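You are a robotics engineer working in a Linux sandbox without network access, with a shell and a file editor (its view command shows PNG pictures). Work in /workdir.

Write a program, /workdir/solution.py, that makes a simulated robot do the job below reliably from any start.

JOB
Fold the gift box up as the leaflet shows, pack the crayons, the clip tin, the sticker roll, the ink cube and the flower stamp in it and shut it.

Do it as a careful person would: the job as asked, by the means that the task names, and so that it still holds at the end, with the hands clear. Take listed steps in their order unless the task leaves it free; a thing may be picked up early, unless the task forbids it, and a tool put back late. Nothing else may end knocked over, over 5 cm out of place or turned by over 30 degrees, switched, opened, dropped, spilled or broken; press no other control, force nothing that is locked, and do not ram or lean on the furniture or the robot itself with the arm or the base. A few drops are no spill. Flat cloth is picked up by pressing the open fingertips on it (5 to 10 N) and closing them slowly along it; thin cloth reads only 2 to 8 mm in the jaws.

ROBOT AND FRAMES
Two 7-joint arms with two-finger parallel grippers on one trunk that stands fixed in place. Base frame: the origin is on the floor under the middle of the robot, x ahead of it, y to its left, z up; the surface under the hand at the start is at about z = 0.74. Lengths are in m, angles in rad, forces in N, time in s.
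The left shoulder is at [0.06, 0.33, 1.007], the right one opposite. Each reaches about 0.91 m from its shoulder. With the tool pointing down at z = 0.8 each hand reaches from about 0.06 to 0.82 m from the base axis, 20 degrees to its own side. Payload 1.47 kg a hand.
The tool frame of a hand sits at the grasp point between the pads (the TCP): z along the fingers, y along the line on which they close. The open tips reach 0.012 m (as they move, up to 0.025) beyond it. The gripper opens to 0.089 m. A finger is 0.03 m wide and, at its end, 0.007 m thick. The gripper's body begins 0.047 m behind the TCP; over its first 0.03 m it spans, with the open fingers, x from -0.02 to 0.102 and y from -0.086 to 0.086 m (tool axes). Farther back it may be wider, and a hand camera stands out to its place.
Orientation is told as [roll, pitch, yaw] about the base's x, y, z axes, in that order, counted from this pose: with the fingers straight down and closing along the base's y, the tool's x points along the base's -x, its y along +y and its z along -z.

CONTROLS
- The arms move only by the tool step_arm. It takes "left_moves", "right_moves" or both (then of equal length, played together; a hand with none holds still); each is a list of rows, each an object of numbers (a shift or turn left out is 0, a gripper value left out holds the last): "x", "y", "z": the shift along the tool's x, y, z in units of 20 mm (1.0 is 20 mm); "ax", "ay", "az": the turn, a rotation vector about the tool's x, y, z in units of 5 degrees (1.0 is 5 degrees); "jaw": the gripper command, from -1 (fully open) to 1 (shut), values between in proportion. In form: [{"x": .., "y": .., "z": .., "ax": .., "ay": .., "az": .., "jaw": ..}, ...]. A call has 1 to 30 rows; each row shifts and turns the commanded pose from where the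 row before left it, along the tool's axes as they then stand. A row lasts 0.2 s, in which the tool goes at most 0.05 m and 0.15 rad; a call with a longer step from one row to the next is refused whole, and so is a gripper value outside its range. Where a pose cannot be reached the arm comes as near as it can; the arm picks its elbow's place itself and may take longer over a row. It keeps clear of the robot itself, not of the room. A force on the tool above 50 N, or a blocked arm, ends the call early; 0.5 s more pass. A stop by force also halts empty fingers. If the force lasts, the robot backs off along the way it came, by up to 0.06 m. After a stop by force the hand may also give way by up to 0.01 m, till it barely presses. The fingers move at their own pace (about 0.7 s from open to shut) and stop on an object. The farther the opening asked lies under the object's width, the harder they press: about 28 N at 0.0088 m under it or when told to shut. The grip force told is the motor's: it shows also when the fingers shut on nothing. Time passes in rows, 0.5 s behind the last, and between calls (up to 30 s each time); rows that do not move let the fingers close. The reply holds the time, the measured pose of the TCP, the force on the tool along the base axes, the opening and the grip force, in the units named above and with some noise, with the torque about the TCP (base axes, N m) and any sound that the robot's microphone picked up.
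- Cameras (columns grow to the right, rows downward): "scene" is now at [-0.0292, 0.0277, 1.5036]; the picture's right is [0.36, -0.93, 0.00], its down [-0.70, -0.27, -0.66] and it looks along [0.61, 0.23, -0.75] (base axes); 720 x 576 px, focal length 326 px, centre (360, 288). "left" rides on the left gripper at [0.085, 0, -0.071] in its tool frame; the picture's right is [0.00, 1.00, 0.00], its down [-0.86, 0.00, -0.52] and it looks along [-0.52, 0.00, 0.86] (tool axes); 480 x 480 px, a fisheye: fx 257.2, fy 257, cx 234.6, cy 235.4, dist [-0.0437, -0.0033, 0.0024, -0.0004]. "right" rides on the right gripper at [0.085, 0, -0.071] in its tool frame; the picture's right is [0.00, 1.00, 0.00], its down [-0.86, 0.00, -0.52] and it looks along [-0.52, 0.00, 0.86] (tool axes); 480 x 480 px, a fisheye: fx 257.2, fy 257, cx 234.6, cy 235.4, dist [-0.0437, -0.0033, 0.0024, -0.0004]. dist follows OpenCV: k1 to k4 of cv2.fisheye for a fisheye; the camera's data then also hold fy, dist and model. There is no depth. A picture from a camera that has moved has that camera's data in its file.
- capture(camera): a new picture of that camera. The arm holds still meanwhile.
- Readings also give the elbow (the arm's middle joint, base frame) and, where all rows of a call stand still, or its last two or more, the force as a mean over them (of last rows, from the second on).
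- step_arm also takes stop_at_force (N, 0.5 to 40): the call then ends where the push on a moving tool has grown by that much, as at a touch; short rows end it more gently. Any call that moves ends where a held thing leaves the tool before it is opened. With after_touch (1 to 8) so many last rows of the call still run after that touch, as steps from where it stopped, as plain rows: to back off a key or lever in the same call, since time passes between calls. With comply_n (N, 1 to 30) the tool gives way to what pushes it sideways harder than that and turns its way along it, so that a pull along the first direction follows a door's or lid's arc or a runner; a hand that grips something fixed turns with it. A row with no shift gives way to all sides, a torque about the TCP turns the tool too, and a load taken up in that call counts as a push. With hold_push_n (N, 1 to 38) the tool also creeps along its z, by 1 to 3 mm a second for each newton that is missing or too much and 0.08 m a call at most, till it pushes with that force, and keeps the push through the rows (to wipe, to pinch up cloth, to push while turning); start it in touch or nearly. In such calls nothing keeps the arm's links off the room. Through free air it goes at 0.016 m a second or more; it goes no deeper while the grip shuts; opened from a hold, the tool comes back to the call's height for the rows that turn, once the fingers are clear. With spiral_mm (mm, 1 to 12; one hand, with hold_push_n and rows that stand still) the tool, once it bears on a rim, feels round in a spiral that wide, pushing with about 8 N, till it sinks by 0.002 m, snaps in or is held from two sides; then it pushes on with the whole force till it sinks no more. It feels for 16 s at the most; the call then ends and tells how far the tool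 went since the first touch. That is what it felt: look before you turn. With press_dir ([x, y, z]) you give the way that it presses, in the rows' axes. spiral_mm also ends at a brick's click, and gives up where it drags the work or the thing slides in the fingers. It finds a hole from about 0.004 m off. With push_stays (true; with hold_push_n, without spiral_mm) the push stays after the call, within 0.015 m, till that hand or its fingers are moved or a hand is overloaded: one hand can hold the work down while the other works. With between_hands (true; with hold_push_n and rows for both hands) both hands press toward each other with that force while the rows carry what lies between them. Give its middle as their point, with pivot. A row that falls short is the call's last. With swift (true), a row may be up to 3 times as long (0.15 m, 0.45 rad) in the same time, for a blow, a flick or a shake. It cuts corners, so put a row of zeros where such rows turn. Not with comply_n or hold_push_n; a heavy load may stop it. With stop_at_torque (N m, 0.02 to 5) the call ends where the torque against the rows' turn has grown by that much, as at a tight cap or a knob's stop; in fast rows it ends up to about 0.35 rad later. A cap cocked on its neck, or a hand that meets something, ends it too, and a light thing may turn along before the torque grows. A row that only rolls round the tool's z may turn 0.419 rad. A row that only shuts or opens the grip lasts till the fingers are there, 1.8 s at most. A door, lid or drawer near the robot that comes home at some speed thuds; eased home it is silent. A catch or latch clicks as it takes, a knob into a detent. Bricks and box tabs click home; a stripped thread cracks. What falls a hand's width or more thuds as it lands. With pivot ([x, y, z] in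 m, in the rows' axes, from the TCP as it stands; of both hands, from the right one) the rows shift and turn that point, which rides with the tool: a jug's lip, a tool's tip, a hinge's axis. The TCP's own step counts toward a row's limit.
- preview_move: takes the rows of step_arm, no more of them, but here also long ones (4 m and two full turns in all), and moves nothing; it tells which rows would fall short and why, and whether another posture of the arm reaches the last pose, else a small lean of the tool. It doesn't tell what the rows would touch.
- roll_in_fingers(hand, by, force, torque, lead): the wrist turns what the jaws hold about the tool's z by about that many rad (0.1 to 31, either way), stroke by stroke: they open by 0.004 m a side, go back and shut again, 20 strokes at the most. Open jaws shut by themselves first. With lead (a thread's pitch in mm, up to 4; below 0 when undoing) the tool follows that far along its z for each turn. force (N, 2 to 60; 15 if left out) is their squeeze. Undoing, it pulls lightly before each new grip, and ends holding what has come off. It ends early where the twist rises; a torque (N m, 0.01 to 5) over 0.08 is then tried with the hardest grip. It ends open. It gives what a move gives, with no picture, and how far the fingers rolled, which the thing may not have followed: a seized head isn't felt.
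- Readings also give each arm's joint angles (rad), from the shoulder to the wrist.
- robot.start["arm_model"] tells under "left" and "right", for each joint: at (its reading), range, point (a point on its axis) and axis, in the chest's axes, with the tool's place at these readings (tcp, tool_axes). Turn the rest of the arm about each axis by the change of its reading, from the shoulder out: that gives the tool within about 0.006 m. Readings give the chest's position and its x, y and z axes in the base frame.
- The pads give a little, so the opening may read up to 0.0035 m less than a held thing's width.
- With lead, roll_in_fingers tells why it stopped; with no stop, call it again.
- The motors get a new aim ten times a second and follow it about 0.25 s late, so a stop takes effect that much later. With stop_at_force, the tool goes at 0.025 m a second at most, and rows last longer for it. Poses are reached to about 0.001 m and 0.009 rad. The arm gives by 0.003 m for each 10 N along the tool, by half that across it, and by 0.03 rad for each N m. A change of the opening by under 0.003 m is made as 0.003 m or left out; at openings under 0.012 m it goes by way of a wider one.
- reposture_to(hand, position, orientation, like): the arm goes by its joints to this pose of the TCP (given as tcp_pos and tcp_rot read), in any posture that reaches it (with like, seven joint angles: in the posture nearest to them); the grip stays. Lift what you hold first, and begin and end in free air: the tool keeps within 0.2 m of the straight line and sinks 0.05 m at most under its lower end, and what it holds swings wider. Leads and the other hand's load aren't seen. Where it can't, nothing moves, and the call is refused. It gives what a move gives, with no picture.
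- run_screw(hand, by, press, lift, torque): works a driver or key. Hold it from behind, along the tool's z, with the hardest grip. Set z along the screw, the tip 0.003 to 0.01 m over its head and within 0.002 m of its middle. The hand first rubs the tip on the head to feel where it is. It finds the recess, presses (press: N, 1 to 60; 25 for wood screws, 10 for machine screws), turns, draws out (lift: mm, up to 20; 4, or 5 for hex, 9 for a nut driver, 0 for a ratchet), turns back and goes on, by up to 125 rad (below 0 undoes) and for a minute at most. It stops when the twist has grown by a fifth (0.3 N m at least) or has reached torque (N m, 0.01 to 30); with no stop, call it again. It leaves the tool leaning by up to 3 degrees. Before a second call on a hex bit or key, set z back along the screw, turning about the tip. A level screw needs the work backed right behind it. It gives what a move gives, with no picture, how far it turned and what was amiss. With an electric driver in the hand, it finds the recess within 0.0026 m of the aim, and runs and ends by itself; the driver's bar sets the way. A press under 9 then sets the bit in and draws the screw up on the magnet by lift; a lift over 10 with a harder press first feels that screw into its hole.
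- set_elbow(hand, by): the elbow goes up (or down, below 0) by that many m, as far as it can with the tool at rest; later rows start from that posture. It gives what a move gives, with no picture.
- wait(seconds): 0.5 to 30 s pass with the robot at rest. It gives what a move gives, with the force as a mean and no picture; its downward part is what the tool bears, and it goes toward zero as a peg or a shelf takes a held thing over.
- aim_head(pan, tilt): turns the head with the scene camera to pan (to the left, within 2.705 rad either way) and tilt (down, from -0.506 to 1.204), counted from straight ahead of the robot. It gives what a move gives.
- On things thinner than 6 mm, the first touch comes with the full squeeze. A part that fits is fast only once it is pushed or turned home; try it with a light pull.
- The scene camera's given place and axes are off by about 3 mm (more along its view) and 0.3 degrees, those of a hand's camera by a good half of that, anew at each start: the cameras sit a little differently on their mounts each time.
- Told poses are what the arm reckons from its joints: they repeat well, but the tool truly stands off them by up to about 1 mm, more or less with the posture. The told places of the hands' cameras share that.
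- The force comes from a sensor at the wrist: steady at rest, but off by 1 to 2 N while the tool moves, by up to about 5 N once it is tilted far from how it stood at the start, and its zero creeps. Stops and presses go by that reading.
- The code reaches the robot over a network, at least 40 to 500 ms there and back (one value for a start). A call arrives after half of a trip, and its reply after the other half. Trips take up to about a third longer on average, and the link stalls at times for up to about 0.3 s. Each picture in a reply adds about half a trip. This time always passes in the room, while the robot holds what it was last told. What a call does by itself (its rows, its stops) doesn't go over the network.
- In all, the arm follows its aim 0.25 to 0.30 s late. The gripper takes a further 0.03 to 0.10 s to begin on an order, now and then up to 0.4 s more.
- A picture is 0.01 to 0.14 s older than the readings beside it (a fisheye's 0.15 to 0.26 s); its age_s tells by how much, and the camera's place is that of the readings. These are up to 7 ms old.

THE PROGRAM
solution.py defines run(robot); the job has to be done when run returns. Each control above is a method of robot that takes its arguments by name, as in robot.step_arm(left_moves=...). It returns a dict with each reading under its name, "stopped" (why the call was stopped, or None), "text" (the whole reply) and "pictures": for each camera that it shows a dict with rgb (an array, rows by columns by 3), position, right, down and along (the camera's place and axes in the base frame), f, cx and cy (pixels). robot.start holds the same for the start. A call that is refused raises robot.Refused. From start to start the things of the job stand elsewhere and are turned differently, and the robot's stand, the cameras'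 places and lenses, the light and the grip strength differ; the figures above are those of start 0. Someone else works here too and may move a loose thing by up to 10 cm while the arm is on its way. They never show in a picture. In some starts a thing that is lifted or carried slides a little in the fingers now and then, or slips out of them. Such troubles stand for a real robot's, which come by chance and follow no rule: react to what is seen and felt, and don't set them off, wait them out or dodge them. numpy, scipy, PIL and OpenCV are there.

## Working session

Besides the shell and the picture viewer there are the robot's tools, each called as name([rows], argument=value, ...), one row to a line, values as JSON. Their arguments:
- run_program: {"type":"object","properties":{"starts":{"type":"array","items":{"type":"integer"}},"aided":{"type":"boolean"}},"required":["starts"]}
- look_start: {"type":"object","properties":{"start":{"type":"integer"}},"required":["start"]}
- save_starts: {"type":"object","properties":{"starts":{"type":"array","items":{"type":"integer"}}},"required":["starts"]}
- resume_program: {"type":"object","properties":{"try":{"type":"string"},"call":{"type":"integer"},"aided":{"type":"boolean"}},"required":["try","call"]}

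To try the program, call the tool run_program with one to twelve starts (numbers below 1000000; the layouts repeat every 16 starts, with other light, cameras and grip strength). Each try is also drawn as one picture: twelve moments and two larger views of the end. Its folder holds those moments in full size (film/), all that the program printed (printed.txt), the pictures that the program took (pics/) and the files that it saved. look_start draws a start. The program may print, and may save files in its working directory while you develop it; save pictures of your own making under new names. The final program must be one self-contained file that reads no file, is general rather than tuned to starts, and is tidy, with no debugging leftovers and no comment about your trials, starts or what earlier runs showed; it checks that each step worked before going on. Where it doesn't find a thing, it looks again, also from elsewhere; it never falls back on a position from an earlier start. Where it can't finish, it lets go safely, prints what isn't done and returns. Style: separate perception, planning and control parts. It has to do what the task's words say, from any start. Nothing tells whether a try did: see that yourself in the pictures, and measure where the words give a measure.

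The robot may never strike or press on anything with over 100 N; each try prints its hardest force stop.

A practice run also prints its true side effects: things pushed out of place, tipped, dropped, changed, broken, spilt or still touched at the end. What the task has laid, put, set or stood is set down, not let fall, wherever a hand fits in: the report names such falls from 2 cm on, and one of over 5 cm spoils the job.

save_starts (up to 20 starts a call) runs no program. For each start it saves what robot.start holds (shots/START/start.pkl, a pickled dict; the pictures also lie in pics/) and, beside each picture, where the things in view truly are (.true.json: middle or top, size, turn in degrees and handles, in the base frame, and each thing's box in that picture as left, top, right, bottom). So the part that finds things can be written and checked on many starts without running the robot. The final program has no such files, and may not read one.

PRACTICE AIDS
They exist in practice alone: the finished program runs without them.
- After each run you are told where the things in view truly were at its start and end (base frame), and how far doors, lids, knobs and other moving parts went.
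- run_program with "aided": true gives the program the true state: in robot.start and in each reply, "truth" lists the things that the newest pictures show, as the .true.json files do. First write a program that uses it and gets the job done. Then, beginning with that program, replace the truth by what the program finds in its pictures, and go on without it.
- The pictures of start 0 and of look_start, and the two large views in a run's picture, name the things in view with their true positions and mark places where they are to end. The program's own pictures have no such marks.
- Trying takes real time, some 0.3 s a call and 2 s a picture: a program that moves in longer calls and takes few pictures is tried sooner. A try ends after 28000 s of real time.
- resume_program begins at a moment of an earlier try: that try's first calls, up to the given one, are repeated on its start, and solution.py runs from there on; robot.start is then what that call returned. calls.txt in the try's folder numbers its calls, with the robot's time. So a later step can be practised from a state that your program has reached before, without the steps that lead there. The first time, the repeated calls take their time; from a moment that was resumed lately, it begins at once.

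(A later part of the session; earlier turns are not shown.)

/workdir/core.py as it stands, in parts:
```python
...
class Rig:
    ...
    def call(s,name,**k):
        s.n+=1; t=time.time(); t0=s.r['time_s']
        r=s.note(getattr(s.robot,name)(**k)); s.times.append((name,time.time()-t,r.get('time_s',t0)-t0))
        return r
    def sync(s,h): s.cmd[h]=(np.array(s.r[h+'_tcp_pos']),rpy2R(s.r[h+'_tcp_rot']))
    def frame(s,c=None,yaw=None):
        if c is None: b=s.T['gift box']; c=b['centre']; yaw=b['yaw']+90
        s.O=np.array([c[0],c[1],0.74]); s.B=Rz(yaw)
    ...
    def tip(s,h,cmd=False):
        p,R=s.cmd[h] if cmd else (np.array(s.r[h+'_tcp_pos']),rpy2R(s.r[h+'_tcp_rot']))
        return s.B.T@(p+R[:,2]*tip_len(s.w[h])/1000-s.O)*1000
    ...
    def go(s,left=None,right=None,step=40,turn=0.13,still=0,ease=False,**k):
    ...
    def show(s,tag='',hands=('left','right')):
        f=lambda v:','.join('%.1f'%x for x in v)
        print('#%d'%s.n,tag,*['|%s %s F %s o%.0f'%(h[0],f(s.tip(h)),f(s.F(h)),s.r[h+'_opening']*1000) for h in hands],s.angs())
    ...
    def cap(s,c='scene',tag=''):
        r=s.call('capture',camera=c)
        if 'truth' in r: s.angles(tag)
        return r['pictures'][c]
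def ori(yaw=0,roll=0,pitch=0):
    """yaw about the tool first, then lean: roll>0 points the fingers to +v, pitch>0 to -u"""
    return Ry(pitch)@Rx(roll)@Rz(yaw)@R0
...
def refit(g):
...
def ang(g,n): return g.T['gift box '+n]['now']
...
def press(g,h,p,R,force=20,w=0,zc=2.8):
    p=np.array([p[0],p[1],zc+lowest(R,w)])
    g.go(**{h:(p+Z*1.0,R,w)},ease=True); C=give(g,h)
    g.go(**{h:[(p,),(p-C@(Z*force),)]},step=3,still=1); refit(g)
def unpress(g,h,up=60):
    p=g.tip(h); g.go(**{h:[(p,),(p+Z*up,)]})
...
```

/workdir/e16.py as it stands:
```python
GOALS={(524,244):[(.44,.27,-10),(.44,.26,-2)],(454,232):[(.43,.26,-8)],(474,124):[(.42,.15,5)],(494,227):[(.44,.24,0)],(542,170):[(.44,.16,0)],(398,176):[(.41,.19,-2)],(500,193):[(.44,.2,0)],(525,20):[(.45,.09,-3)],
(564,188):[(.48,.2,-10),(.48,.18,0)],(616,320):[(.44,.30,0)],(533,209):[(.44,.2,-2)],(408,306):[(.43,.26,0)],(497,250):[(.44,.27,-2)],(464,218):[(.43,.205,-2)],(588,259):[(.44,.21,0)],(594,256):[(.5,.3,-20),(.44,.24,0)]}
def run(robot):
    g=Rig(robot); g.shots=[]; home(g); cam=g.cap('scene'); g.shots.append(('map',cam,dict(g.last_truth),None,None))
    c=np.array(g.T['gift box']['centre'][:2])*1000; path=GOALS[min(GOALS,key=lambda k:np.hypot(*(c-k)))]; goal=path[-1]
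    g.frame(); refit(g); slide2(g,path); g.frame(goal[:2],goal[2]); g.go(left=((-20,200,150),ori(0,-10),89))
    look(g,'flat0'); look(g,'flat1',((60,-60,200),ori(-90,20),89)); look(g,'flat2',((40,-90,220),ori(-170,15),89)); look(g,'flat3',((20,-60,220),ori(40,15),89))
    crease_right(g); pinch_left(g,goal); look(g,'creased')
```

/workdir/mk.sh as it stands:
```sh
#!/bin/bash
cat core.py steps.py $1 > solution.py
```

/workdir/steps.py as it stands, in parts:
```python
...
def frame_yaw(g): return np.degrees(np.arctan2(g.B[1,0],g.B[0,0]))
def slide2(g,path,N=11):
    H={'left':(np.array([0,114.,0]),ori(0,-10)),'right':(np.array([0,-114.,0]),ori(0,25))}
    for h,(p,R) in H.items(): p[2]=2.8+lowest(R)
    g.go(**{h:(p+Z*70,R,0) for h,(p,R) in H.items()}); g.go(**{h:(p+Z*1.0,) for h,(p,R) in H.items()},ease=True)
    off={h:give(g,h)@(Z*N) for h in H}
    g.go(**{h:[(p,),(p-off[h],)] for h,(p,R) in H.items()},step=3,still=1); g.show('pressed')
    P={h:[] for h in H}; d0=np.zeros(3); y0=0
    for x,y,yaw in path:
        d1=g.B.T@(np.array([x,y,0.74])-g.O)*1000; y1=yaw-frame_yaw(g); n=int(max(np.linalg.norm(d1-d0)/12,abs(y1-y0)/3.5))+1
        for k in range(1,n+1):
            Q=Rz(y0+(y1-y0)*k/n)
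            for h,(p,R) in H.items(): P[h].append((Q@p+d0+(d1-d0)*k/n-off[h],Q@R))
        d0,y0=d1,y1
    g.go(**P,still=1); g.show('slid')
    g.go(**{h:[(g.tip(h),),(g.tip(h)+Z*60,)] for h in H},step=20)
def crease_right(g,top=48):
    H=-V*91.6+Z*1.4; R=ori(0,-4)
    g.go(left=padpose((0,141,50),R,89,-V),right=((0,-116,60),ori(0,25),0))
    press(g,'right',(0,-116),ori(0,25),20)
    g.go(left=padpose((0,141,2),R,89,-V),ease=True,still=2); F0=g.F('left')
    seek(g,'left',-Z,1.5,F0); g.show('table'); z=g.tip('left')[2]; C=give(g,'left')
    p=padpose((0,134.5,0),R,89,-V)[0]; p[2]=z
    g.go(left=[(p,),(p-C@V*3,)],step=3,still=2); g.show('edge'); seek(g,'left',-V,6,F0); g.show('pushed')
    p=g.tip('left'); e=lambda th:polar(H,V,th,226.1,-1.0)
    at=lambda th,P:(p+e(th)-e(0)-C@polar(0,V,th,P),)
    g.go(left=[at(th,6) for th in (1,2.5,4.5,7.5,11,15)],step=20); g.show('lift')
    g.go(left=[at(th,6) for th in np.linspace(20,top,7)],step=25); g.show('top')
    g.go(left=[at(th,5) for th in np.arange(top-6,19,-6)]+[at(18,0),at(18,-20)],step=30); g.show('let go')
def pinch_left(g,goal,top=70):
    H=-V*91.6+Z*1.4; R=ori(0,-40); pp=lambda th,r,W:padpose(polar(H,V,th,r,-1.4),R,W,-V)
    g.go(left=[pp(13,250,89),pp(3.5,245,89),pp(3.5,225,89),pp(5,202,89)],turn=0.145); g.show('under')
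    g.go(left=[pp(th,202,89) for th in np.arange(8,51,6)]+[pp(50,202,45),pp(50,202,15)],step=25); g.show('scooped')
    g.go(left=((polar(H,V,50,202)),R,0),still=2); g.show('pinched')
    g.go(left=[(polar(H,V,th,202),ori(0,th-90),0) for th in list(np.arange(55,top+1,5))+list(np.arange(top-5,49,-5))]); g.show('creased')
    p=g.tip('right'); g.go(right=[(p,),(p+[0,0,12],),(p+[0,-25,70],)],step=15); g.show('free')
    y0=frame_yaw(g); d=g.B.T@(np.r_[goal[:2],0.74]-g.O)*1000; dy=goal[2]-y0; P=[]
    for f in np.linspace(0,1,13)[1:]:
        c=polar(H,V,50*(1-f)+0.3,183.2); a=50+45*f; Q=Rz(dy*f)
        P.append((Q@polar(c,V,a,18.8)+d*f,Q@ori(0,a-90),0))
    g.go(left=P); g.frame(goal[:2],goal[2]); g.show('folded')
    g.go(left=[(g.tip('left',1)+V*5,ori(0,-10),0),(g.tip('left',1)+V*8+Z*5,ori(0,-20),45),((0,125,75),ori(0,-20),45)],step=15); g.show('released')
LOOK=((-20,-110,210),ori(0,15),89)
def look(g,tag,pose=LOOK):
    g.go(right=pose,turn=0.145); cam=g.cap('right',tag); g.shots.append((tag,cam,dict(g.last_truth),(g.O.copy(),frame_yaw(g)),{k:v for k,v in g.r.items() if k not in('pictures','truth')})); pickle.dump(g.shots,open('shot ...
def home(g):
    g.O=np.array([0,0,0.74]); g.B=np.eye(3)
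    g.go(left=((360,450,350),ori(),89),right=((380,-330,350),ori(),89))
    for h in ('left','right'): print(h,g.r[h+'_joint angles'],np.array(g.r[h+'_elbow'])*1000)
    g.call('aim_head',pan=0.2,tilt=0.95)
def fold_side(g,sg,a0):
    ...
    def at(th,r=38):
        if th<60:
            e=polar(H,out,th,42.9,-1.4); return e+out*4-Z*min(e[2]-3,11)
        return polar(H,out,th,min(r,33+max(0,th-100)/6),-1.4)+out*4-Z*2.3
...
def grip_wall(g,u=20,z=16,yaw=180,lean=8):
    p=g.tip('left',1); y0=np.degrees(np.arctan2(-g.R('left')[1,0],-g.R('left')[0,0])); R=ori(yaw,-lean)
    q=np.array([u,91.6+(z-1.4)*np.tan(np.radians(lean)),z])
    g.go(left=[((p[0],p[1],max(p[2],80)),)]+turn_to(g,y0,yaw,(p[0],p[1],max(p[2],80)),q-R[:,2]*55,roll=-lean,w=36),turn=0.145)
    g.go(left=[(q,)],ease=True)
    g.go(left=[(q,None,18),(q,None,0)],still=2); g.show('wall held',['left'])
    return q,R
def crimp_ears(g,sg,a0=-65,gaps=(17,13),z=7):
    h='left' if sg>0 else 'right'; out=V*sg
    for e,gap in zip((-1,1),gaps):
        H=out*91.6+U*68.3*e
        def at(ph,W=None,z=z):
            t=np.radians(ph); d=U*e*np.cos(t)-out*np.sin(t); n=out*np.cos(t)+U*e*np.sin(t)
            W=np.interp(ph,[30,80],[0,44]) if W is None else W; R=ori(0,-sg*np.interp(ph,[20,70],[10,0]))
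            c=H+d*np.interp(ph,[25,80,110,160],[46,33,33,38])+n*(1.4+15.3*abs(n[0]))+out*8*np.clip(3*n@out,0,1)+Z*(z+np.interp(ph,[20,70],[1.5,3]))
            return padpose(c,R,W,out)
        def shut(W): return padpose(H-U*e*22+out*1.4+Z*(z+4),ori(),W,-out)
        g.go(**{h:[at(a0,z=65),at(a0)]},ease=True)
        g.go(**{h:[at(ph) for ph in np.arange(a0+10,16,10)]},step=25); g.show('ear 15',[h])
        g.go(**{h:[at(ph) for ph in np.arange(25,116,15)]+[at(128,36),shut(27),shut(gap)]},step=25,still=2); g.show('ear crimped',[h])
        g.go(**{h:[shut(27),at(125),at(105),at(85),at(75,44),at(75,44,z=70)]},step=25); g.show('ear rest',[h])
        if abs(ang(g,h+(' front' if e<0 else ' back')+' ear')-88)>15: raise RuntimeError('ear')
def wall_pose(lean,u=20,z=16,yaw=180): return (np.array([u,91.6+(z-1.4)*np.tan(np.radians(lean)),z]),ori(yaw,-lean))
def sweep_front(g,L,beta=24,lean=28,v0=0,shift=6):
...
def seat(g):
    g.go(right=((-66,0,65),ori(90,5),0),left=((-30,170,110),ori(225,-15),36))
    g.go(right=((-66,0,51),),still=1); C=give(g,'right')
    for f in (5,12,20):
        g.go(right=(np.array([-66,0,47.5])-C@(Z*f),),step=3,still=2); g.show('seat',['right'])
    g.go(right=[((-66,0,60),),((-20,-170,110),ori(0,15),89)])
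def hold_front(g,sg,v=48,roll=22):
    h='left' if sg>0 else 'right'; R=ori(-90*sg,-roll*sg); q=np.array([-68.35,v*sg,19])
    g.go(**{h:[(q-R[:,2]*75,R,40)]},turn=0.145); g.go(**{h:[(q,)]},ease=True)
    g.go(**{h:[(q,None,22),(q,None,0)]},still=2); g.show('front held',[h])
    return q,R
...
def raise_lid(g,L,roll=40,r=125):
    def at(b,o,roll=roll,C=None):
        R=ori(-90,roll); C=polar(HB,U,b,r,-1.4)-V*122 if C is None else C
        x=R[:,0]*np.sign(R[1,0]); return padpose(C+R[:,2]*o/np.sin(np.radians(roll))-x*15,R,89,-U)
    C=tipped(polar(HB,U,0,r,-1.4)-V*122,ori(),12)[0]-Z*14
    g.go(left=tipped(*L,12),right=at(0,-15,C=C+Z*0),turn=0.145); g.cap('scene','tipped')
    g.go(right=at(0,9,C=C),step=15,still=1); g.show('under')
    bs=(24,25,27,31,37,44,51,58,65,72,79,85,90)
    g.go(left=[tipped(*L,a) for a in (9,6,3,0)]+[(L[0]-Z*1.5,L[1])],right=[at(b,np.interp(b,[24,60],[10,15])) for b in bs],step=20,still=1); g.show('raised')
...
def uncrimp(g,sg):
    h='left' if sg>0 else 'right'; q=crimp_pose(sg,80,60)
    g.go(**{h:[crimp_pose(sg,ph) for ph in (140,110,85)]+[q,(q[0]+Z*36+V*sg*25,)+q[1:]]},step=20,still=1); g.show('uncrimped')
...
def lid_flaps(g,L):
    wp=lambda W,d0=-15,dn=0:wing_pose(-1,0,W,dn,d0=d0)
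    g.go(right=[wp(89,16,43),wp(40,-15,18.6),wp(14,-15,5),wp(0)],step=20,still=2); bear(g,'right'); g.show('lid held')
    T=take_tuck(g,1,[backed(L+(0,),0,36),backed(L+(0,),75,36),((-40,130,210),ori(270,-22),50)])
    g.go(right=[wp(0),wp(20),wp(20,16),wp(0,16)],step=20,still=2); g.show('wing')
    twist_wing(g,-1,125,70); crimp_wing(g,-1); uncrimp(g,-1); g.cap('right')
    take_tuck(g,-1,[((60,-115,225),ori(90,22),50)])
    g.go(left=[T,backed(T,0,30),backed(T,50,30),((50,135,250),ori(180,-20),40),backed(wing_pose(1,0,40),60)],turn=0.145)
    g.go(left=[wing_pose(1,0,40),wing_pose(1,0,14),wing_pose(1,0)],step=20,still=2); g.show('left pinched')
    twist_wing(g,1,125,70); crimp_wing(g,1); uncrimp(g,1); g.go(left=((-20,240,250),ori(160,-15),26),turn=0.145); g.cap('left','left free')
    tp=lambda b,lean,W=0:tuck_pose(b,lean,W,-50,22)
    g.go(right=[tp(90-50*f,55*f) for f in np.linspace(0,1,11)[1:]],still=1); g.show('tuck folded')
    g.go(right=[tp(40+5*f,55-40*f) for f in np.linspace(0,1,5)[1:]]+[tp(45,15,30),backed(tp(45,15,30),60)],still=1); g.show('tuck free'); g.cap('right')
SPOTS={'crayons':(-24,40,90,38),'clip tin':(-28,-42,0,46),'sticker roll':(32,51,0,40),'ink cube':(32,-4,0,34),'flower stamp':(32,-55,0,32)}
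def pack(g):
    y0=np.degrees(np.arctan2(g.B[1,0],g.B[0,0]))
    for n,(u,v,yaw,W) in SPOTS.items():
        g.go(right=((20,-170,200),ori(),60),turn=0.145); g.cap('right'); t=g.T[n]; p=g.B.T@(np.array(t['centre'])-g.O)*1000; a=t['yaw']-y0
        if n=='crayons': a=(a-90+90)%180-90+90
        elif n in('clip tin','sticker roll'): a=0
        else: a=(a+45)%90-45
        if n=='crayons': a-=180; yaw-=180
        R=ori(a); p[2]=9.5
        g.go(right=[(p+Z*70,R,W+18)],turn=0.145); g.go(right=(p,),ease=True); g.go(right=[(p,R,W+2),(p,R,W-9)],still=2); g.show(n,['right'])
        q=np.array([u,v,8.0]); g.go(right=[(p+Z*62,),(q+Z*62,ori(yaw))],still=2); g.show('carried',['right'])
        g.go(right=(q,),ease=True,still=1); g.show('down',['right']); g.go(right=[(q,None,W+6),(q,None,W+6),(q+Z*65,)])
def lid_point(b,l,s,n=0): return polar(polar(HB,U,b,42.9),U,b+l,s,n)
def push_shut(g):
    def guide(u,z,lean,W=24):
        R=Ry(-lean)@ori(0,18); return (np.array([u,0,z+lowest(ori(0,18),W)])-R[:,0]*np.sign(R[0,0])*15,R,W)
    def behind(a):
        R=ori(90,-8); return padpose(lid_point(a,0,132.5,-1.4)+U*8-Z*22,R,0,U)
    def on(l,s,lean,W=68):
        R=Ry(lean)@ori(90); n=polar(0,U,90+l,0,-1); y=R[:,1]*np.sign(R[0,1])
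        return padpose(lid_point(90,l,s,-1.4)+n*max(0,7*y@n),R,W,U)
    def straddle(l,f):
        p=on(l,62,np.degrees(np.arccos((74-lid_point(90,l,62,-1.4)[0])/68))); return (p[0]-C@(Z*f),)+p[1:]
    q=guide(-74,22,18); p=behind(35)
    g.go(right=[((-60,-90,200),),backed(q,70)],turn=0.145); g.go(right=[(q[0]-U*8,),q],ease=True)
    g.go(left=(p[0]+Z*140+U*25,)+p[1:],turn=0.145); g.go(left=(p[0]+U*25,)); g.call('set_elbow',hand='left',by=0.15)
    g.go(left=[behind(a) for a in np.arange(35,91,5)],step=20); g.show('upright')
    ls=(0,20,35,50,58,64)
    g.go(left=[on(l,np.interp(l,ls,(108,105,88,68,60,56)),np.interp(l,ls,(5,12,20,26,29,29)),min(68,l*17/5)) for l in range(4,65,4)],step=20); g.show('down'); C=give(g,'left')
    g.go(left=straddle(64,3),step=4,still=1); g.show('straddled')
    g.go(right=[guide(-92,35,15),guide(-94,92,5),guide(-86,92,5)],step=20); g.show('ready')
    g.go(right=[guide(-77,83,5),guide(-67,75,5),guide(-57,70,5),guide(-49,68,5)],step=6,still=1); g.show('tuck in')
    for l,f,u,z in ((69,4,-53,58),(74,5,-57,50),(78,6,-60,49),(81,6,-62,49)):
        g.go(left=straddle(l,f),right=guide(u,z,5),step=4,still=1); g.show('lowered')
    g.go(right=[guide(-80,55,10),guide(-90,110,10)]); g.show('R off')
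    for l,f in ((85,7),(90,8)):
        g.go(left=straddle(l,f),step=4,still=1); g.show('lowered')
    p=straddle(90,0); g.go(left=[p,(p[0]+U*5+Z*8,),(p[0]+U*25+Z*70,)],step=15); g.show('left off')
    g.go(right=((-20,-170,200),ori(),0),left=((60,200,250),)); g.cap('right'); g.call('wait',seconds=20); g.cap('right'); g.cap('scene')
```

```bash
cd /workdir; python3 - <<'EOF'
s=open('core.py').read()
s=s.replace("g.go(**{h:[(p,),(p-C@(Z*force),)]},step=3,still=1); refit(g)","g.go(**{h:[(p,),(p-C@(Z*force),)]},step=3,still=1)")
open('core.py','w').write(s)
s=open('steps.py').read()
s=s.replace("""    H={'left':(np.array([0,114.,0]),ori(0,-10)),'right':(np.array([0,-114.,0]),ori(0,25))}""","""    H={'left':(np.array([0,114.,0]),g.B.T@ori(20,-8)),'right':(np.array([0,-114.,0]),g.B.T@ori(0,25))}""")
s=s.replace("d1=g.B.T@(np.array([x,y,0.74])-g.O)*1000; y1=yaw-frame_yaw(g);","d1=g.B.T@(np.array([x,y,0.74])-g.O)*1000*1.2; y1=(yaw-frame_yaw(g))*1.35;")
s=s.replace("-off[h],Q@R))","-off[h],R))")
s=s.replace("def crease_right(g,top=48)","def crease_right(g,top=64)").replace("np.linspace(20,top,7)","np.linspace(20,top,10)").replace("np.arange(top-6,19,-6)]+[at(18,0),at(18,-20)]","np.arange(top-6,27,-6)]+[at(24,0),at(24,-20)]")
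s=s.replace("[pp(13,250,89),pp(3.5,245,89)","[pp(19,255,89),pp(11,250,89),pp(3.5,245,89)")
s=s.replace("d=g.B.T@(np.r_[goal[:2],0.74]-g.O)*1000; dy=goal[2]-y0; P=[]","d=g.B.T@(np.r_[goal[:2],0.74]-g.O)*1000+V*11; dy=goal[2]-y0; P=[]")
s=s.replace("g.go(left=P); g.frame(goal[:2],goal[2]); g.show('folded')","g.go(left=P); g.frame(g.O+g.B@d/1000,goal[2]); g.show('folded')")
s=s.replace("""    g.go(left=((360,450,350),ori(),89),right=((380,-330,350),ori(),89))
""","""    g.go(left=((390,400,380),ori(15),89),right=((390,-280,380),ori(),89))
    for h,q in (('left',[1.0,-0.7,-0.8,2.0,-0.5,1.7,-2.6]),('right',[1.3,-0.7,-0.8,2.05,-0.45,1.6,-2.5])):
        g.call('reposture_to',hand=h,position=list(g.r[h+'_tcp_pos']),orientation=list(g.r[h+'_tcp_rot']),like=q); g.sync(h)
""")
s=s.replace("""        if abs(ang(g,h+(' front' if e<0 else ' back')+' ear')-88)>15: raise RuntimeError('ear')
""","")
s=s.replace("""def look(g,tag,pose=LOOK):
    g.go(right=pose,turn=0.145); cam""","""def look(g,tag,pose=LOOK,fit=True):
    if pose: g.go(right=pose,turn=0.145)
    cam""").replace("pickle.dump(g.shots,open('shots.pkl','wb')); refit(g)","pickle.dump(g.shots,open('shots.pkl','wb'))\n    if fit: refit(g)")
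a=s.index('def pack(g)'); b=s.index('def lid_point')
s=s[:a]+'''def pack(g):
    y0=frame_yaw(g)
    for n,(u,v,yaw,W) in SPOTS.items():
        look(g,'tray '+n,((0,-220,190),ori(),89),False); p0=np.zeros(3)
        if n=='crayons': yaw-=180
        for _ in range(4):
            t=g.T[n]; p=g.B.T@(np.array(t['centre'])-g.O)*1000; a=t['yaw']-y0; p[2]=9.5
            if n=='crayons': a=a%180-180
            elif n in('clip tin','sticker roll'): a=0
            else: a=(a+45)%90-45
            R=ori(a)
            if np.linalg.norm(p-p0)<8: break
            look(g,'hover '+n,(p+Z*65,R,W+18),False); p0=p
        g.go(right=(p,R),ease=True); g.go(right=[(p,R,W+2),(p,R,W-9)],still=2); g.show(n,['right'])
        q=np.array([u,v,8.0]); g.go(right=[(p+Z*50,),(q+Z*51,ori(yaw))],still=2); look(g,'carried '+n,None,False)
        g.go(right=(q,),ease=True,still=1); g.show('down',['right']); g.go(right=[(q,None,W+6),(q,None,W+6),(q+Z*65,)]); look(g,'placed '+n,None,False)
def held(g,h): return g.tip(h,1),g.R(h)
'''+s[b:]
s=s.replace("""; g.cap('right'); g.call('wait',seconds=20); g.cap('right'); g.cap('scene')""","")
s=s.replace("g.cap('scene','tipped')","g.show('tipped')").replace("uncrimp(g,-1); g.cap('right')","uncrimp(g,-1)").replace("; g.cap('left','left free')","").replace("g.show('tuck free'); g.cap('right')","g.show('tuck free')")
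open('steps.py','w').write(s)
s=open('e16.py').read()
s=s.replace("(616,320):[(.44,.30,0)]","(616,320):[(.45,.30,4)]")
s+="""    o=fold_side(g,-1,20); unpress(g,o,80); fold_side(g,1,45); crimp_ears(g,1); unpress(g,'right',80)
    grip_wall(g,u=10,lean=0); look(g,'left ears'); crimp_ears(g,-1); look(g,'ears')
    sweep_front(g,held(g,'left')); seat(g); look(g,'front')
    L=hold_front(g,1); raise_lid(g,L); lid_flaps(g,L); look(g,'flaps')
    pack(g); look(g,'packed'); push_shut(g); look(g,'shut')
"""
open('e16.py','w').write(s)
EOF
./mk.sh e16.py
```

```text
(no output)
```

run_program(starts=[9,15,2,7,1], aided=true)

```text
start 9: the program crashed; ended at 168 s after 73 calls; force stops 0; side effects: swap left side is still touched; swap right back ear is still touched; picture: runs/048_start9/film.png
truly, at the start (base frame, m): gift box middle [0.616, 0.32, 0.741], turned -86.0 degrees; crayons middle [0.454, -0.032, 0.753], turned 110.0 degrees; gift box inside top [0.617, 0.32, 0.743], turned -86.0 degrees; clip tin middle [0.609, -0.011, 0.753], turned 124.0 degrees; sticker roll middle [0.503, 0.04, 0.753], turned 114.0 degrees; ink cube middle [0.572, 0.071, 0.753], turned 108.0 degrees; flower stamp middle [0.54, -0.042, 0.754], turned 122.0 degrees; gift box left front ear middle [0.512, 0.426, 0.741], turned to -0.0 degrees (shut 90.0, open 0.0); gift box front wall middle [0.523, 0.314, 0.741], turned to -0.0 degrees (shut 90.0, open 0.0); gift box wall top middle [0.498, 0.312, 0.741], turned to -0.0 degrees (shut 90.0, open 0.0); gift box inner wall middle [0.473, 0.31, 0.741], turned to 0.0 degrees (shut 90.0, open 0.0); cream goods tray middle [0.522, -0.001, 0.745], turned 114.0 degrees; gift box left side middle [0.607, 0.433, 0.741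], turned to 0.0 degrees (shut 90.0, open 0.0); gift box right front ear middle [0.529, 0.201, 0.741], turned to -0.0 degrees (shut 90.0, open 0.0); gift box left back ear middle [0.7, 0.44, 0.741], turned to 0.0 degrees (shut 90.0, open 0.0); gift box back wall middle [0.709, 0.327, 0.741], turned to -0.0 degrees (shut 90.0, open 0.0)
truly, at the end (base frame, m): gift box middle [0.451, 0.302, 0.741], turned -85.0 degrees; crayons middle [0.454, -0.032, 0.753], turned 110.0 degrees; gift box inside top [0.452, 0.302, 0.743], turned -85.0 degrees; clip tin middle [0.609, -0.011, 0.753], turned 124.0 degrees; sticker roll middle [0.503, 0.04, 0.753], turned 114.0 degrees; ink cube middle [0.572, 0.071, 0.753], turned 108.0 degrees; flower stamp middle [0.54, -0.042, 0.754], turned 122.0 degrees; gift box left side middle [0.443, 0.393, 0.763], turned to 90.1 degrees (shut 90.0, open 0.0); gift box right back ear middle [0.545, 0.228, 0.765], turned to 35.3 degrees (shut 90.0, open 0.0); gift box left back ear middle [0.515, 0.374, 0.763], turned to 86.7 degrees (shut 90.0, open 0.0); gift box right lid wing middle [0.642, 0.214, 0.744], turned to 1.1 degrees (shut 90.0, open 0.0); gift box left front ear middle [0.374, 0.36, 0.763], turned to 82.5 degrees (shut 90.0, open 0.0); gift box back wall middle [0.543, 0.309, 0.742], turned to 1.7 degrees (shut 90.0, open 0.0); gift box right side middle [0.458, 0.207, 0.763], turned to 81.8 degrees (shut 90.0, open 0.0); gift box lid middle [0.631, 0.316, 0.744], turned to -1.1 degrees (shut 90.0, open 0.0); gift box front wall middle [0.358, 0.294, 0.742], turned to 0.1 degrees (shut 90.0, open 0.0)
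truly, parts that move: gift box left front ear turns from 90 (shut) to 0 (open) degrees: -0 at the start, -73.2 to 158.6 on the way, 82.5 at the end; gift box front wall turns from 90 (shut) to 0 (open) degrees: -0 at the start, -0 to 0.8 on the way, 0.1 at the end; gift box wall top turns from 90 (shut) to 0 (open) degrees: -0 at the start, -0 to -0 on the way, 0 at the end; gift box inner wall turns from 90 (shut) to 0 (open) degrees: 0 at the start, 0 to 0 on the way, 0 at the end; gift box left side turns from 90 (shut) to 0 (open) degrees: 0 at the start, -0.1 to 159.3 on the way, 90.1 at the end; gift box right front ear turns from 90 (shut) to 0 (open) degrees: -0 at the start, -60.1 to 159.8 on the way, 82.7 at the end; gift box left back ear turns from 90 (shut) to 0 (open) degrees: 0 at the start, -73.1 to 166.5 on the way, 86.7 at the end; gift box back wall turns from 90 (shut) to 0 (open) degrees: -0 at the start, -0.1 to 18.6 on the way, 1.7 at the end
Traceback (most recent call last):
  File "solution.py", line 436, in run
    grip_wall(g,u=10,lean=0); look(g,'left ears'); crimp_ears(g,-1); look(g,'ears')
                                                   ~~~~~~~~~~^^^^^^
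  File "solution.py", line 294, in crimp_ears
    g.go(**{h:[at(ph) for ph in np.arange(25,116,15)]+[at(128,36),shut(27),shut(gap)]},step=25,still=2); g.show('ear crimped',[h])
    ~~~~^^^^^^^^^^^^^^^^^^^^^^^^^^^^^^^^^^^^^^^^^^^^^^^^^^^^^^^^^^^^^^^^^^^^^^^^^^^^^^^^^^^^^^^^^^^^^^^
  File "solution.py", line 97, in go
    if 'out of reach' in r['text'] and s.strict: print(r['left_joint angles'],r['right_joint angles']); raise RuntimeError('reach')
                                                                                                        ^^^^^^^^^^^^^^^^^^^^^^^^^^^
RuntimeError: reach

start 15: the program crashed; ended at 374 s after 163 calls; force stops 0; side effects: swap stickers is still touched; picture: runs/048_start15/film.png
truly, at the start (base frame, m): gift box middle [0.594, 0.256, 0.741], turned -118.0 degrees; crayons middle [0.46, 0.004, 0.753], turned -3.0 degrees; gift box inside top [0.595, 0.255, 0.743], turned -118.0 degrees; clip tin middle [0.418, -0.147, 0.753], turned 11.0 degrees; sticker roll middle [0.506, -0.071, 0.753], turned 1.0 degrees; ink cube middle [0.508, -0.146, 0.753], turned -5.0 degrees; flower stamp middle [0.416, -0.072, 0.754], turned 9.0 degrees; gift box right front ear middle [0.457, 0.2, 0.741], turned to -0.0 degrees (shut 90.0, open 0.0); gift box front wall middle [0.511, 0.3, 0.741], turned to -0.0 degrees (shut 90.0, open 0.0); gift box wall top middle [0.489, 0.311, 0.741], turned to -0.0 degrees (shut 90.0, open 0.0); gift box inner wall middle [0.468, 0.322, 0.741], turned to 0.0 degrees (shut 90.0, open 0.0); gift box right side middle [0.541, 0.156, 0.741], turned to 0.0 degrees (shut 90.0, open 0.0); cream goods tray middle [0.461, -0.071, 0.745], turned 1.0 degrees; gift box left front ear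 middle [0.562, 0.4, 0.741], turned to -0.0 degrees (shut 90.0, open 0.0); rag middle [0.577, -0.317, 0.75], its own corners [[0.436, -0.217, 0.741], [0.438, -0.39, 0.744], [0.723, -0.439, 0.741], [0.712, -0.225, 0.741]], 58% lying open; gift box right back ear middle [0.623, 0.113, 0.741], turned to 0.0 degrees (shut 90.0, open 0.0)
truly, at the end (base frame, m): gift box middle [0.454, 0.216, 0.741], turned -99.0 degrees; crayons middle [0.436, 0.262, 0.752], turned 81.0 degrees; gift box inside top [0.456, 0.216, 0.743], turned -99.0 degrees; clip tin middle [0.42, 0.18, 0.752], turned 11.0 degrees; sticker roll middle [0.493, 0.249, 0.806], turned 1.0 degrees; ink cube middle [0.508, -0.146, 0.753], turned -5.0 degrees; flower stamp middle [0.416, -0.072, 0.754], turned 9.0 degrees; gift box left back ear middle [0.533, 0.272, 0.763], turned to 88.0 degrees (shut 90.0, open 0.0); gift box left side middle [0.468, 0.307, 0.763], turned to 89.4 degrees (shut 90.0, open 0.0); gift box back wall middle [0.542, 0.202, 0.755], turned to 39.7 degrees (shut 90.0, open 0.0); gift box wall top middle [0.387, 0.226, 0.785], turned to 84.6 degrees (shut 90.0, open 0.0); gift box inner wall middle [0.39, 0.226, 0.764], turned to 94.4 degrees (shut 90.0, open 0.0); gift box left front ear middle [0.397, 0.29, 0.763], turned to 89.5 degrees (shut 90.0, open 0.0); gift box front wall middle [0.383, 0.227, 0.763], turned to 89.3 degrees (shut 90.0, open 0.0); gift box left lid wing middle [0.613, 0.279, 0.826], turned to 91.6 degrees (shut 90.0, open 0.0); gift box right back ear middle [0.513, 0.138, 0.763], turned to 86.4 degrees (shut 90.0, open 0.0)
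truly, parts that move: gift box right front ear turns from 90 (shut) to 0 (open) degrees: -0 at the start, -60.8 to 157.7 on the way, 89.5 at the end; gift box front wall turns from 90 (shut) to 0 (open) degrees: -0 at the start, -0 to 91.1 on the way, 89.3 at the end; gift box wall top turns from 90 (shut) to 0 (open) degrees: -0 at the start, -0 to 98.2 on the way, 84.6 at the end; gift box inner wall turns from 90 (shut) to 0 (open) degrees: 0 at the start, 0 to 107.6 on the way, 94.4 at the end; gift box right side turns from 90 (shut) to 0 (open) degrees: 0 at the start, -0.2 to 155.8 on the way, 88.8 at the end; gift box left front ear turns from 90 (shut) to 0 (open) degrees: -0 at the start, -72.6 to 155.9 on the way, 89.5 at the end; gift box right back ear turns from 90 (shut) to 0 (open) degrees: 0 at the start, -60.8 to 162.7 on the way, 86.4 at the end; gift box left side turns from 90 (shut) to 0 (open) degrees: 0 at the start, -0.1 to 159.1 on the way, 89.4 at the end
Traceback (most recent call last):
  File "solution.py", line 439, in run
    pack(g); look(g,'packed'); push_shut(g); look(g,'shut')
    ~~~~^^^
  File "solution.py", line 397, in pack
    q=np.array([u,v,8.0]); g.go(right=[(p+Z*50,),(q+Z*51,ori(yaw))],still=2); look(g,'carried '+n,None,False)
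                           ~~~~^^^^^^^^^^^^^^^^^^^^^^^^^^^^^^^^^^^^^^^^^^^^^
  File "solution.py", line 97, in go
    if 'out of reach' in r['text'] and s.strict: print(r['left_joint angles'],r['right_joint angles']); raise RuntimeError('reach')
                                                                                                        ^^^^^^^^^^^^^^^^^^^^^^^^^^^
RuntimeError: reach

start 2: the program crashed; ended at 30 s after 18 calls; force stops 0; side effects: none; picture: runs/048_start2/film.png
truly, at the start (base frame, m): gift box middle [0.474, 0.124, 0.741], turned -68.0 degrees; crayons middle [0.373, -0.141, 0.753], turned 94.0 degrees; gift box inside top [0.476, 0.125, 0.743], turned -68.0 degrees; clip tin middle [0.528, -0.165, 0.753], turned 108.0 degrees; sticker roll middle [0.441, -0.086, 0.753], turned 98.0 degrees; ink cube middle [0.515, -0.076, 0.753], turned 92.0 degrees; flower stamp middle [0.453, -0.175, 0.754], turned 106.0 degrees; gift box left side middle [0.432, 0.229, 0.741], turned to 0.0 degrees (shut 90.0, open 0.0); gift box left front ear middle [0.343, 0.193, 0.741], turned to -0.0 degrees (shut 90.0, open 0.0); gift box front wall middle [0.388, 0.089, 0.741], turned to -0.0 degrees (shut 90.0, open 0.0); cream goods tray middle [0.447, -0.131, 0.745], turned 98.0 degrees; gift box wall top middle [0.365, 0.08, 0.741], turned to -0.0 degrees (shut 90.0, open 0.0); gift box left back ear middle [0.518, 0.264, 0.741], turned to 0.0 degrees (shut 90.0, open 0.0); gift box back wall middle [0.561, 0.159, 0.741], turned to -0.0 degrees (shut 90.0, open 0.0); gift box inner wall middle [0.342, 0.071, 0.741], turned to 0.0 degrees (shut 90.0, open 0.0); gift box right side middle [0.517, 0.019, 0.741], turned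 to 0.0 degrees (shut 90.0, open 0.0)
truly, at the end (base frame, m): gift box middle [0.426, 0.15, 0.742], turned -83.0 degrees; crayons middle [0.373, -0.141, 0.753], turned 94.0 degrees; gift box inside top [0.428, 0.15, 0.743], turned -83.0 degrees; clip tin middle [0.528, -0.165, 0.753], turned 108.0 degrees; sticker roll middle [0.441, -0.086, 0.753], turned 98.0 degrees; ink cube middle [0.515, -0.076, 0.753], turned 92.0 degrees; flower stamp middle [0.453, -0.175, 0.754], turned 106.0 degrees; gift box left side middle [0.412, 0.262, 0.742], turned to -0.1 degrees (shut 90.0, open 0.0); gift box left front ear middle [0.318, 0.25, 0.742], turned to 0.5 degrees (shut 90.0, open 0.0); gift box left back ear middle [0.504, 0.273, 0.742], turned to 1.3 degrees (shut 90.0, open 0.0); gift box right side middle [0.44, 0.038, 0.742], turned to -0.0 degrees (shut 90.0, open 0.0); gift box right back ear middle [0.532, 0.049, 0.742], turned to 0.7 degrees (shut 90.0, open 0.0); gift box back wall middle [0.519, 0.161, 0.742], turned to 0.0 degrees (shut 90.0, open 0.0); gift box right front ear middle [0.346, 0.026, 0.742], turned to 0.2 degrees (shut 90.0, open 0.0); gift box front wall middle [0.334, 0.138, 0.742], turned to 0.1 degrees (shut 90.0, open 0.0); gift box wall top middle [0.309, 0.135, 0.742], turned to -0.0 degrees (shut 90.0, open 0.0)
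truly, parts that move: gift box left side turns from 90 (shut) to 0 (open) degrees: 0 at the start, -0.1 to 0 on the way, -0.1 at the end; gift box left front ear turns from 90 (shut) to 0 (open) degrees: -0 at the start, -0 to 0.5 on the way, 0.5 at the end; gift box front wall turns from 90 (shut) to 0 (open) degrees: -0 at the start, -0 to 0.1 on the way, 0.1 at the end; gift box wall top turns from 90 (shut) to 0 (open) degrees: -0 at the start, -0 to -0 on the way, -0 at the end; gift box left back ear turns from 90 (shut) to 0 (open) degrees: 0 at the start, 0 to 1.3 on the way, 1.3 at the end; gift box back wall turns from 90 (shut) to 0 (open) degrees: -0 at the start, -0 to -0 on the way, 0 at the end; gift box inner wall turns from 90 (shut) to 0 (open) degrees: 0 at the start, 0 to 0 on the way, -0 at the end; gift box right side turns from 90 (shut) to 0 (open) degrees: 0 at the start, 0 to 0 on the way, -0 at the end
Traceback (most recent call last):
  File "solution.py", line 433, in run
    look(g,'flat0'); look(g,'flat1',((60,-60,200),ori(-90,20),89)); look(g,'flat2',((40,-90,220),ori(-170,15),89)); look(g,'flat3',((20,-60,220),ori(40,15),89))
                                                                                                                    ~~~~^^^^^^^^^^^^^^^^^^^^^^^^^^^^^^^^^^^^^^^^
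  File "solution.py", line 248, in look
    if pose: g.go(right=pose,turn=0.145)
             ~~~~^^^^^^^^^^^^^^^^^^^^^^^
  File "solution.py", line 97, in go
    if 'out of reach' in r['text'] and s.strict: print(r['left_joint angles'],r['right_joint angles']); raise RuntimeError('reach')
                                                                                                        ^^^^^^^^^^^^^^^^^^^^^^^^^^^
RuntimeError: reach

start 7: the program crashed; ended at 258 s after 110 calls; force stops 0; side effects: swap flap is still touched; picture: runs/048_start7/film.png
truly, at the start (base frame, m): gift box middle [0.525, 0.02, 0.741], turned -102.0 degrees; crayons middle [0.546, -0.237, 0.753], turned -104.0 degrees; gift box inside top [0.526, 0.02, 0.743], turned -102.0 degrees; clip tin middle [0.406, -0.166, 0.753], turned -90.0 degrees; sticker roll middle [0.464, -0.268, 0.753], turned -100.0 degrees; ink cube middle [0.39, -0.254, 0.753], turned -106.0 degrees; flower stamp middle [0.48, -0.179, 0.754], turned -92.0 degrees; gift box front wall middle [0.433, 0.04, 0.741], turned to -0.0 degrees (shut 90.0, open 0.0); gift box wall top middle [0.409, 0.045, 0.741], turned to -0.0 degrees (shut 90.0, open 0.0); gift box inner wall middle [0.385, 0.05, 0.741], turned to 0.0 degrees (shut 90.0, open 0.0); gift box right side middle [0.501, -0.09, 0.741], turned to 0.0 degrees (shut 90.0, open 0.0); gift box left side middle [0.548, 0.131, 0.741], turned to 0.0 degrees (shut 90.0, open 0.0); gift box back wall middle [0.616, 0.001, 0.741], turned to -0.0 degrees (shut 90.0, open 0.0); gift box right front ear middle [0.408, -0.071, 0.741], turned to -0.0 degrees (shut 90.0, open 0.0); gift box left front ear middle [0.454, 0.151, 0.741],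 turned to -0.0 degrees (shut 90.0, open 0.0); gift box right back ear middle [0.592, -0.109, 0.741], turned to 0.0 degrees (shut 90.0, open 0.0)
truly, at the end (base frame, m): gift box middle [0.451, 0.095, 0.741], turned -71.0 degrees; crayons middle [0.546, -0.237, 0.753], turned -104.0 degrees; gift box inside top [0.453, 0.096, 0.743], turned -71.0 degrees; clip tin middle [0.406, -0.166, 0.753], turned -90.0 degrees; sticker roll middle [0.464, -0.268, 0.753], turned -100.0 degrees; ink cube middle [0.39, -0.254, 0.753], turned -106.0 degrees; flower stamp middle [0.48, -0.179, 0.754], turned -92.0 degrees; gift box lid flap middle [0.527, 0.122, 0.934], turned to 1.3 degrees (shut 90.0, open 0.0); gift box right lid wing middle [0.544, 0.028, 0.854], turned to 63.9 degrees (shut 90.0, open 0.0); gift box left lid wing middle [0.493, 0.219, 0.853], turned to 1.3 degrees (shut 90.0, open 0.0); gift box lid middle [0.527, 0.121, 0.851], turned to 8.6 degrees (shut 90.0, open 0.0); gift box right back ear middle [0.539, 0.054, 0.764], turned to 88.6 degrees (shut 90.0, open 0.0); gift box left back ear middle [0.494, 0.182, 0.764], turned to 89.6 degrees (shut 90.0, open 0.0); gift box right side middle [0.481, 0.008, 0.763], turned to 88.4 degrees (shut 90.0, open 0.0); gift box back wall middle [0.522, 0.12, 0.763], turned to 80.6 degrees (shut 90.0, open 0.0); gift box left side middle [0.421, 0.183, 0.763], turned to 88.4 degrees (shut 90.0, open 0.0)
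truly, parts that move: gift box front wall turns from 90 (shut) to 0 (open) degrees: -0 at the start, -0 to 91.3 on the way, 89.7 at the end; gift box wall top turns from 90 (shut) to 0 (open) degrees: -0 at the start, -0 to 97.2 on the way, 76.5 at the end; gift box inner wall turns from 90 (shut) to 0 (open) degrees: 0 at the start, 0 to 109 on the way, 105.3 at the end; gift box right side turns from 90 (shut) to 0 (open) degrees: 0 at the start, -0.1 to 155.9 on the way, 88.4 at the end; gift box left side turns from 90 (shut) to 0 (open) degrees: 0 at the start, -0.3 to 158.7 on the way, 88.4 at the end; gift box back wall turns from 90 (shut) to 0 (open) degrees: -0 at the start, -0 to 83.7 on the way, 80.6 at the end; gift box right front ear turns from 90 (shut) to 0 (open) degrees: -0 at the start, -61.7 to 157.7 on the way, 89.5 at the end; gift box left front ear turns from 90 (shut) to 0 (open) degrees: -0 at the start, -71.4 to 161.1 on the way, 89.6 at the end
Traceback (most recent call last):
  File "solution.py", line 438, in run
    L=hold_front(g,1); raise_lid(g,L); lid_flaps(g,L); look(g,'flaps')
                                       ~~~~~~~~~^^^^^
  File "solution.py", line 374, in lid_flaps
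    twist_wing(g,-1,125,70); crimp_wing(g,-1); uncrimp(g,-1)
                             ~~~~~~~~~~^^^^^^
  File "solution.py", line 358, in crimp_wing
    g.go(**{h:[wing_pose(sg,70),p,backed(p,42),(backed(p,42)[0]+V*sg*45,)+p[1:],by(20,62,40),by(40,28,0)]},turn=0.145); g.go(**{h:[q]},step=20,still=1); g.show('around')
    ~~~~^^^^^^^^^^^^^^^^^^^^^^^^^^^^^^^^^^^^^^^^^^^^^^^^^^^^^^^^^^^^^^^^^^^^^^^^^^^^^^^^^^^^^^^^^^^^^^^^^^^^^^^^^^^^^^
  File "solution.py", line 97, in go
    if 'out of reach' in r['text'] and s.strict: print(r['left_joint angles'],r['right_joint angles']); raise RuntimeError('reach')
                                                                                                        ^^^^^^^^^^^^^^^^^^^^^^^^^^^
RuntimeError: reach

start 1: the program crashed; ended at 262 s after 116 calls; force stops 0; side effects: none; picture: runs/048_start1/film.png
truly, at the start (base frame, m): gift box middle [0.454, 0.232, 0.741], turned -113.0 degrees; crayons middle [0.572, -0.065, 0.753], turned -112.0 degrees; gift box inside top [0.455, 0.231, 0.743], turned -113.0 degrees; clip tin middle [0.443, 0.023, 0.753], turned -98.0 degrees; sticker roll middle [0.487, -0.085, 0.753], turned -108.0 degrees; ink cube middle [0.416, -0.062, 0.753], turned -114.0 degrees; flower stamp middle [0.514, 0.001, 0.754], turned -100.0 degrees; cream goods tray middle [0.501, -0.042, 0.745], turned -108.0 degrees; rag middle [0.527, -0.317, 0.75], its own corners [[0.386, -0.217, 0.741], [0.388, -0.391, 0.744], [0.672, -0.44, 0.741], [0.662, -0.225, 0.741]], 58% lying open; gift box right back ear middle [0.494, 0.092, 0.741], turned to 0.0 degrees (shut 90.0, open 0.0); gift box right lid wing middle [0.582, 0.064, 0.741], turned to 0.0 degrees (shut 90.0, open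 0.0); gift box right side middle [0.409, 0.128, 0.741], turned to 0.0 degrees (shut 90.0, open 0.0); gift box front wall middle [0.368, 0.269, 0.741], turned to -0.0 degrees (shut 90.0, open 0.0); gift box right front ear middle [0.321, 0.166, 0.741], turned to -0.0 degrees (shut 90.0, open 0.0); gift box wall top middle [0.345, 0.279, 0.741], turned to -0.0 degrees (shut 90.0, open 0.0); gift box back wall middle [0.539, 0.195, 0.741], turned to -0.0 degrees (shut 90.0, open 0.0)
truly, at the end (base frame, m): gift box middle [0.468, 0.278, 0.741], turned -76.0 degrees; crayons middle [0.572, -0.065, 0.753], turned -112.0 degrees; gift box inside top [0.47, 0.279, 0.743], turned -76.0 degrees; clip tin middle [0.443, 0.023, 0.753], turned -98.0 degrees; sticker roll middle [0.487, -0.085, 0.753], turned -108.0 degrees; ink cube middle [0.416, -0.062, 0.753], turned -114.0 degrees; flower stamp middle [0.514, 0.001, 0.754], turned -100.0 degrees; gift box left back ear middle [0.518, 0.367, 0.769], turned to 86.7 degrees (shut 90.0, open 0.0); gift box right side middle [0.49, 0.186, 0.763], turned to 82.5 degrees (shut 90.0, open 0.0); gift box right back ear middle [0.553, 0.226, 0.766], turned to 85.3 degrees (shut 90.0, open 0.0); gift box left side middle [0.445, 0.374, 0.762], turned to 71.9 degrees (shut 90.0, open 0.0); gift box left front ear middle [0.372, 0.332, 0.769], turned to 63.2 degrees (shut 90.0, open 0.0); gift box inner wall middle [0.369, 0.254, 0.789], turned to 31.5 degrees (shut 90.0, open 0.0); gift box back wall middle [0.559, 0.3, 0.743], turned to 3.2 degrees (shut 90.0, open 0.0); gift box right front ear middle [0.413, 0.195, 0.766], turned to 79.1 degrees (shut 90.0, open 0.0); gift box wall top middle [0.362, 0.252, 0.766], turned to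 51.4 degrees (shut 90.0, open 0.0)
truly, parts that move: gift box right back ear turns from 90 (shut) to 0 (open) degrees: 0 at the start, -65.5 to 165.7 on the way, 85.3 at the end; gift box right lid wing turns from 90 (shut) to 0 (open) degrees: 0 at the start, 0 to 19.1 on the way, 13.5 at the end; gift box right side turns from 90 (shut) to 0 (open) degrees: 0 at the start, -0.1 to 157.1 on the way, 82.5 at the end; gift box front wall turns from 90 (shut) to 0 (open) degrees: -0 at the start, -0 to 91.1 on the way, 29.5 at the end; gift box right front ear turns from 90 (shut) to 0 (open) degrees: -0 at the start, -65.5 to 157.9 on the way, 79.1 at the end; gift box wall top turns from 90 (shut) to 0 (open) degrees: -0 at the start, -0 to 97.7 on the way, 51.4 at the end; gift box back wall turns from 90 (shut) to 0 (open) degrees: -0 at the start, -0 to 16.9 on the way, 3.2 at the end; gift box left front ear turns from 90 (shut) to 0 (open) degrees: -0 at the start, -75.6 to 156.6 on the way, 63.2 at the end
Traceback (most recent call last):
  File "solution.py", line 438, in run
    L=hold_front(g,1); raise_lid(g,L); lid_flaps(g,L); look(g,'flaps')
                                       ~~~~~~~~~^^^^^
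  File "solution.py", line 374, in lid_flaps
    twist_wing(g,-1,125,70); crimp_wing(g,-1); uncrimp(g,-1)
                             ~~~~~~~~~~^^^^^^
  File "solution.py", line 358, in crimp_wing
    g.go(**{h:[wing_pose(sg,70),p,backed(p,42),(backed(p,42)[0]+V*sg*45,)+p[1:],by(20,62,40),by(40,28,0)]},turn=0.145); g.go(**{h:[q]},step=20,still=1); g.show('around')
    ~~~~^^^^^^^^^^^^^^^^^^^^^^^^^^^^^^^^^^^^^^^^^^^^^^^^^^^^^^^^^^^^^^^^^^^^^^^^^^^^^^^^^^^^^^^^^^^^^^^^^^^^^^^^^^^^^^
  File "solution.py", line 97, in go
    if 'out of reach' in r['text'] and s.strict: print(r['left_joint angles'],r['right_joint angles']); raise RuntimeError('reach')
                                                                                                        ^^^^^^^^^^^^^^^^^^^^^^^^^^^
RuntimeError: reach
```

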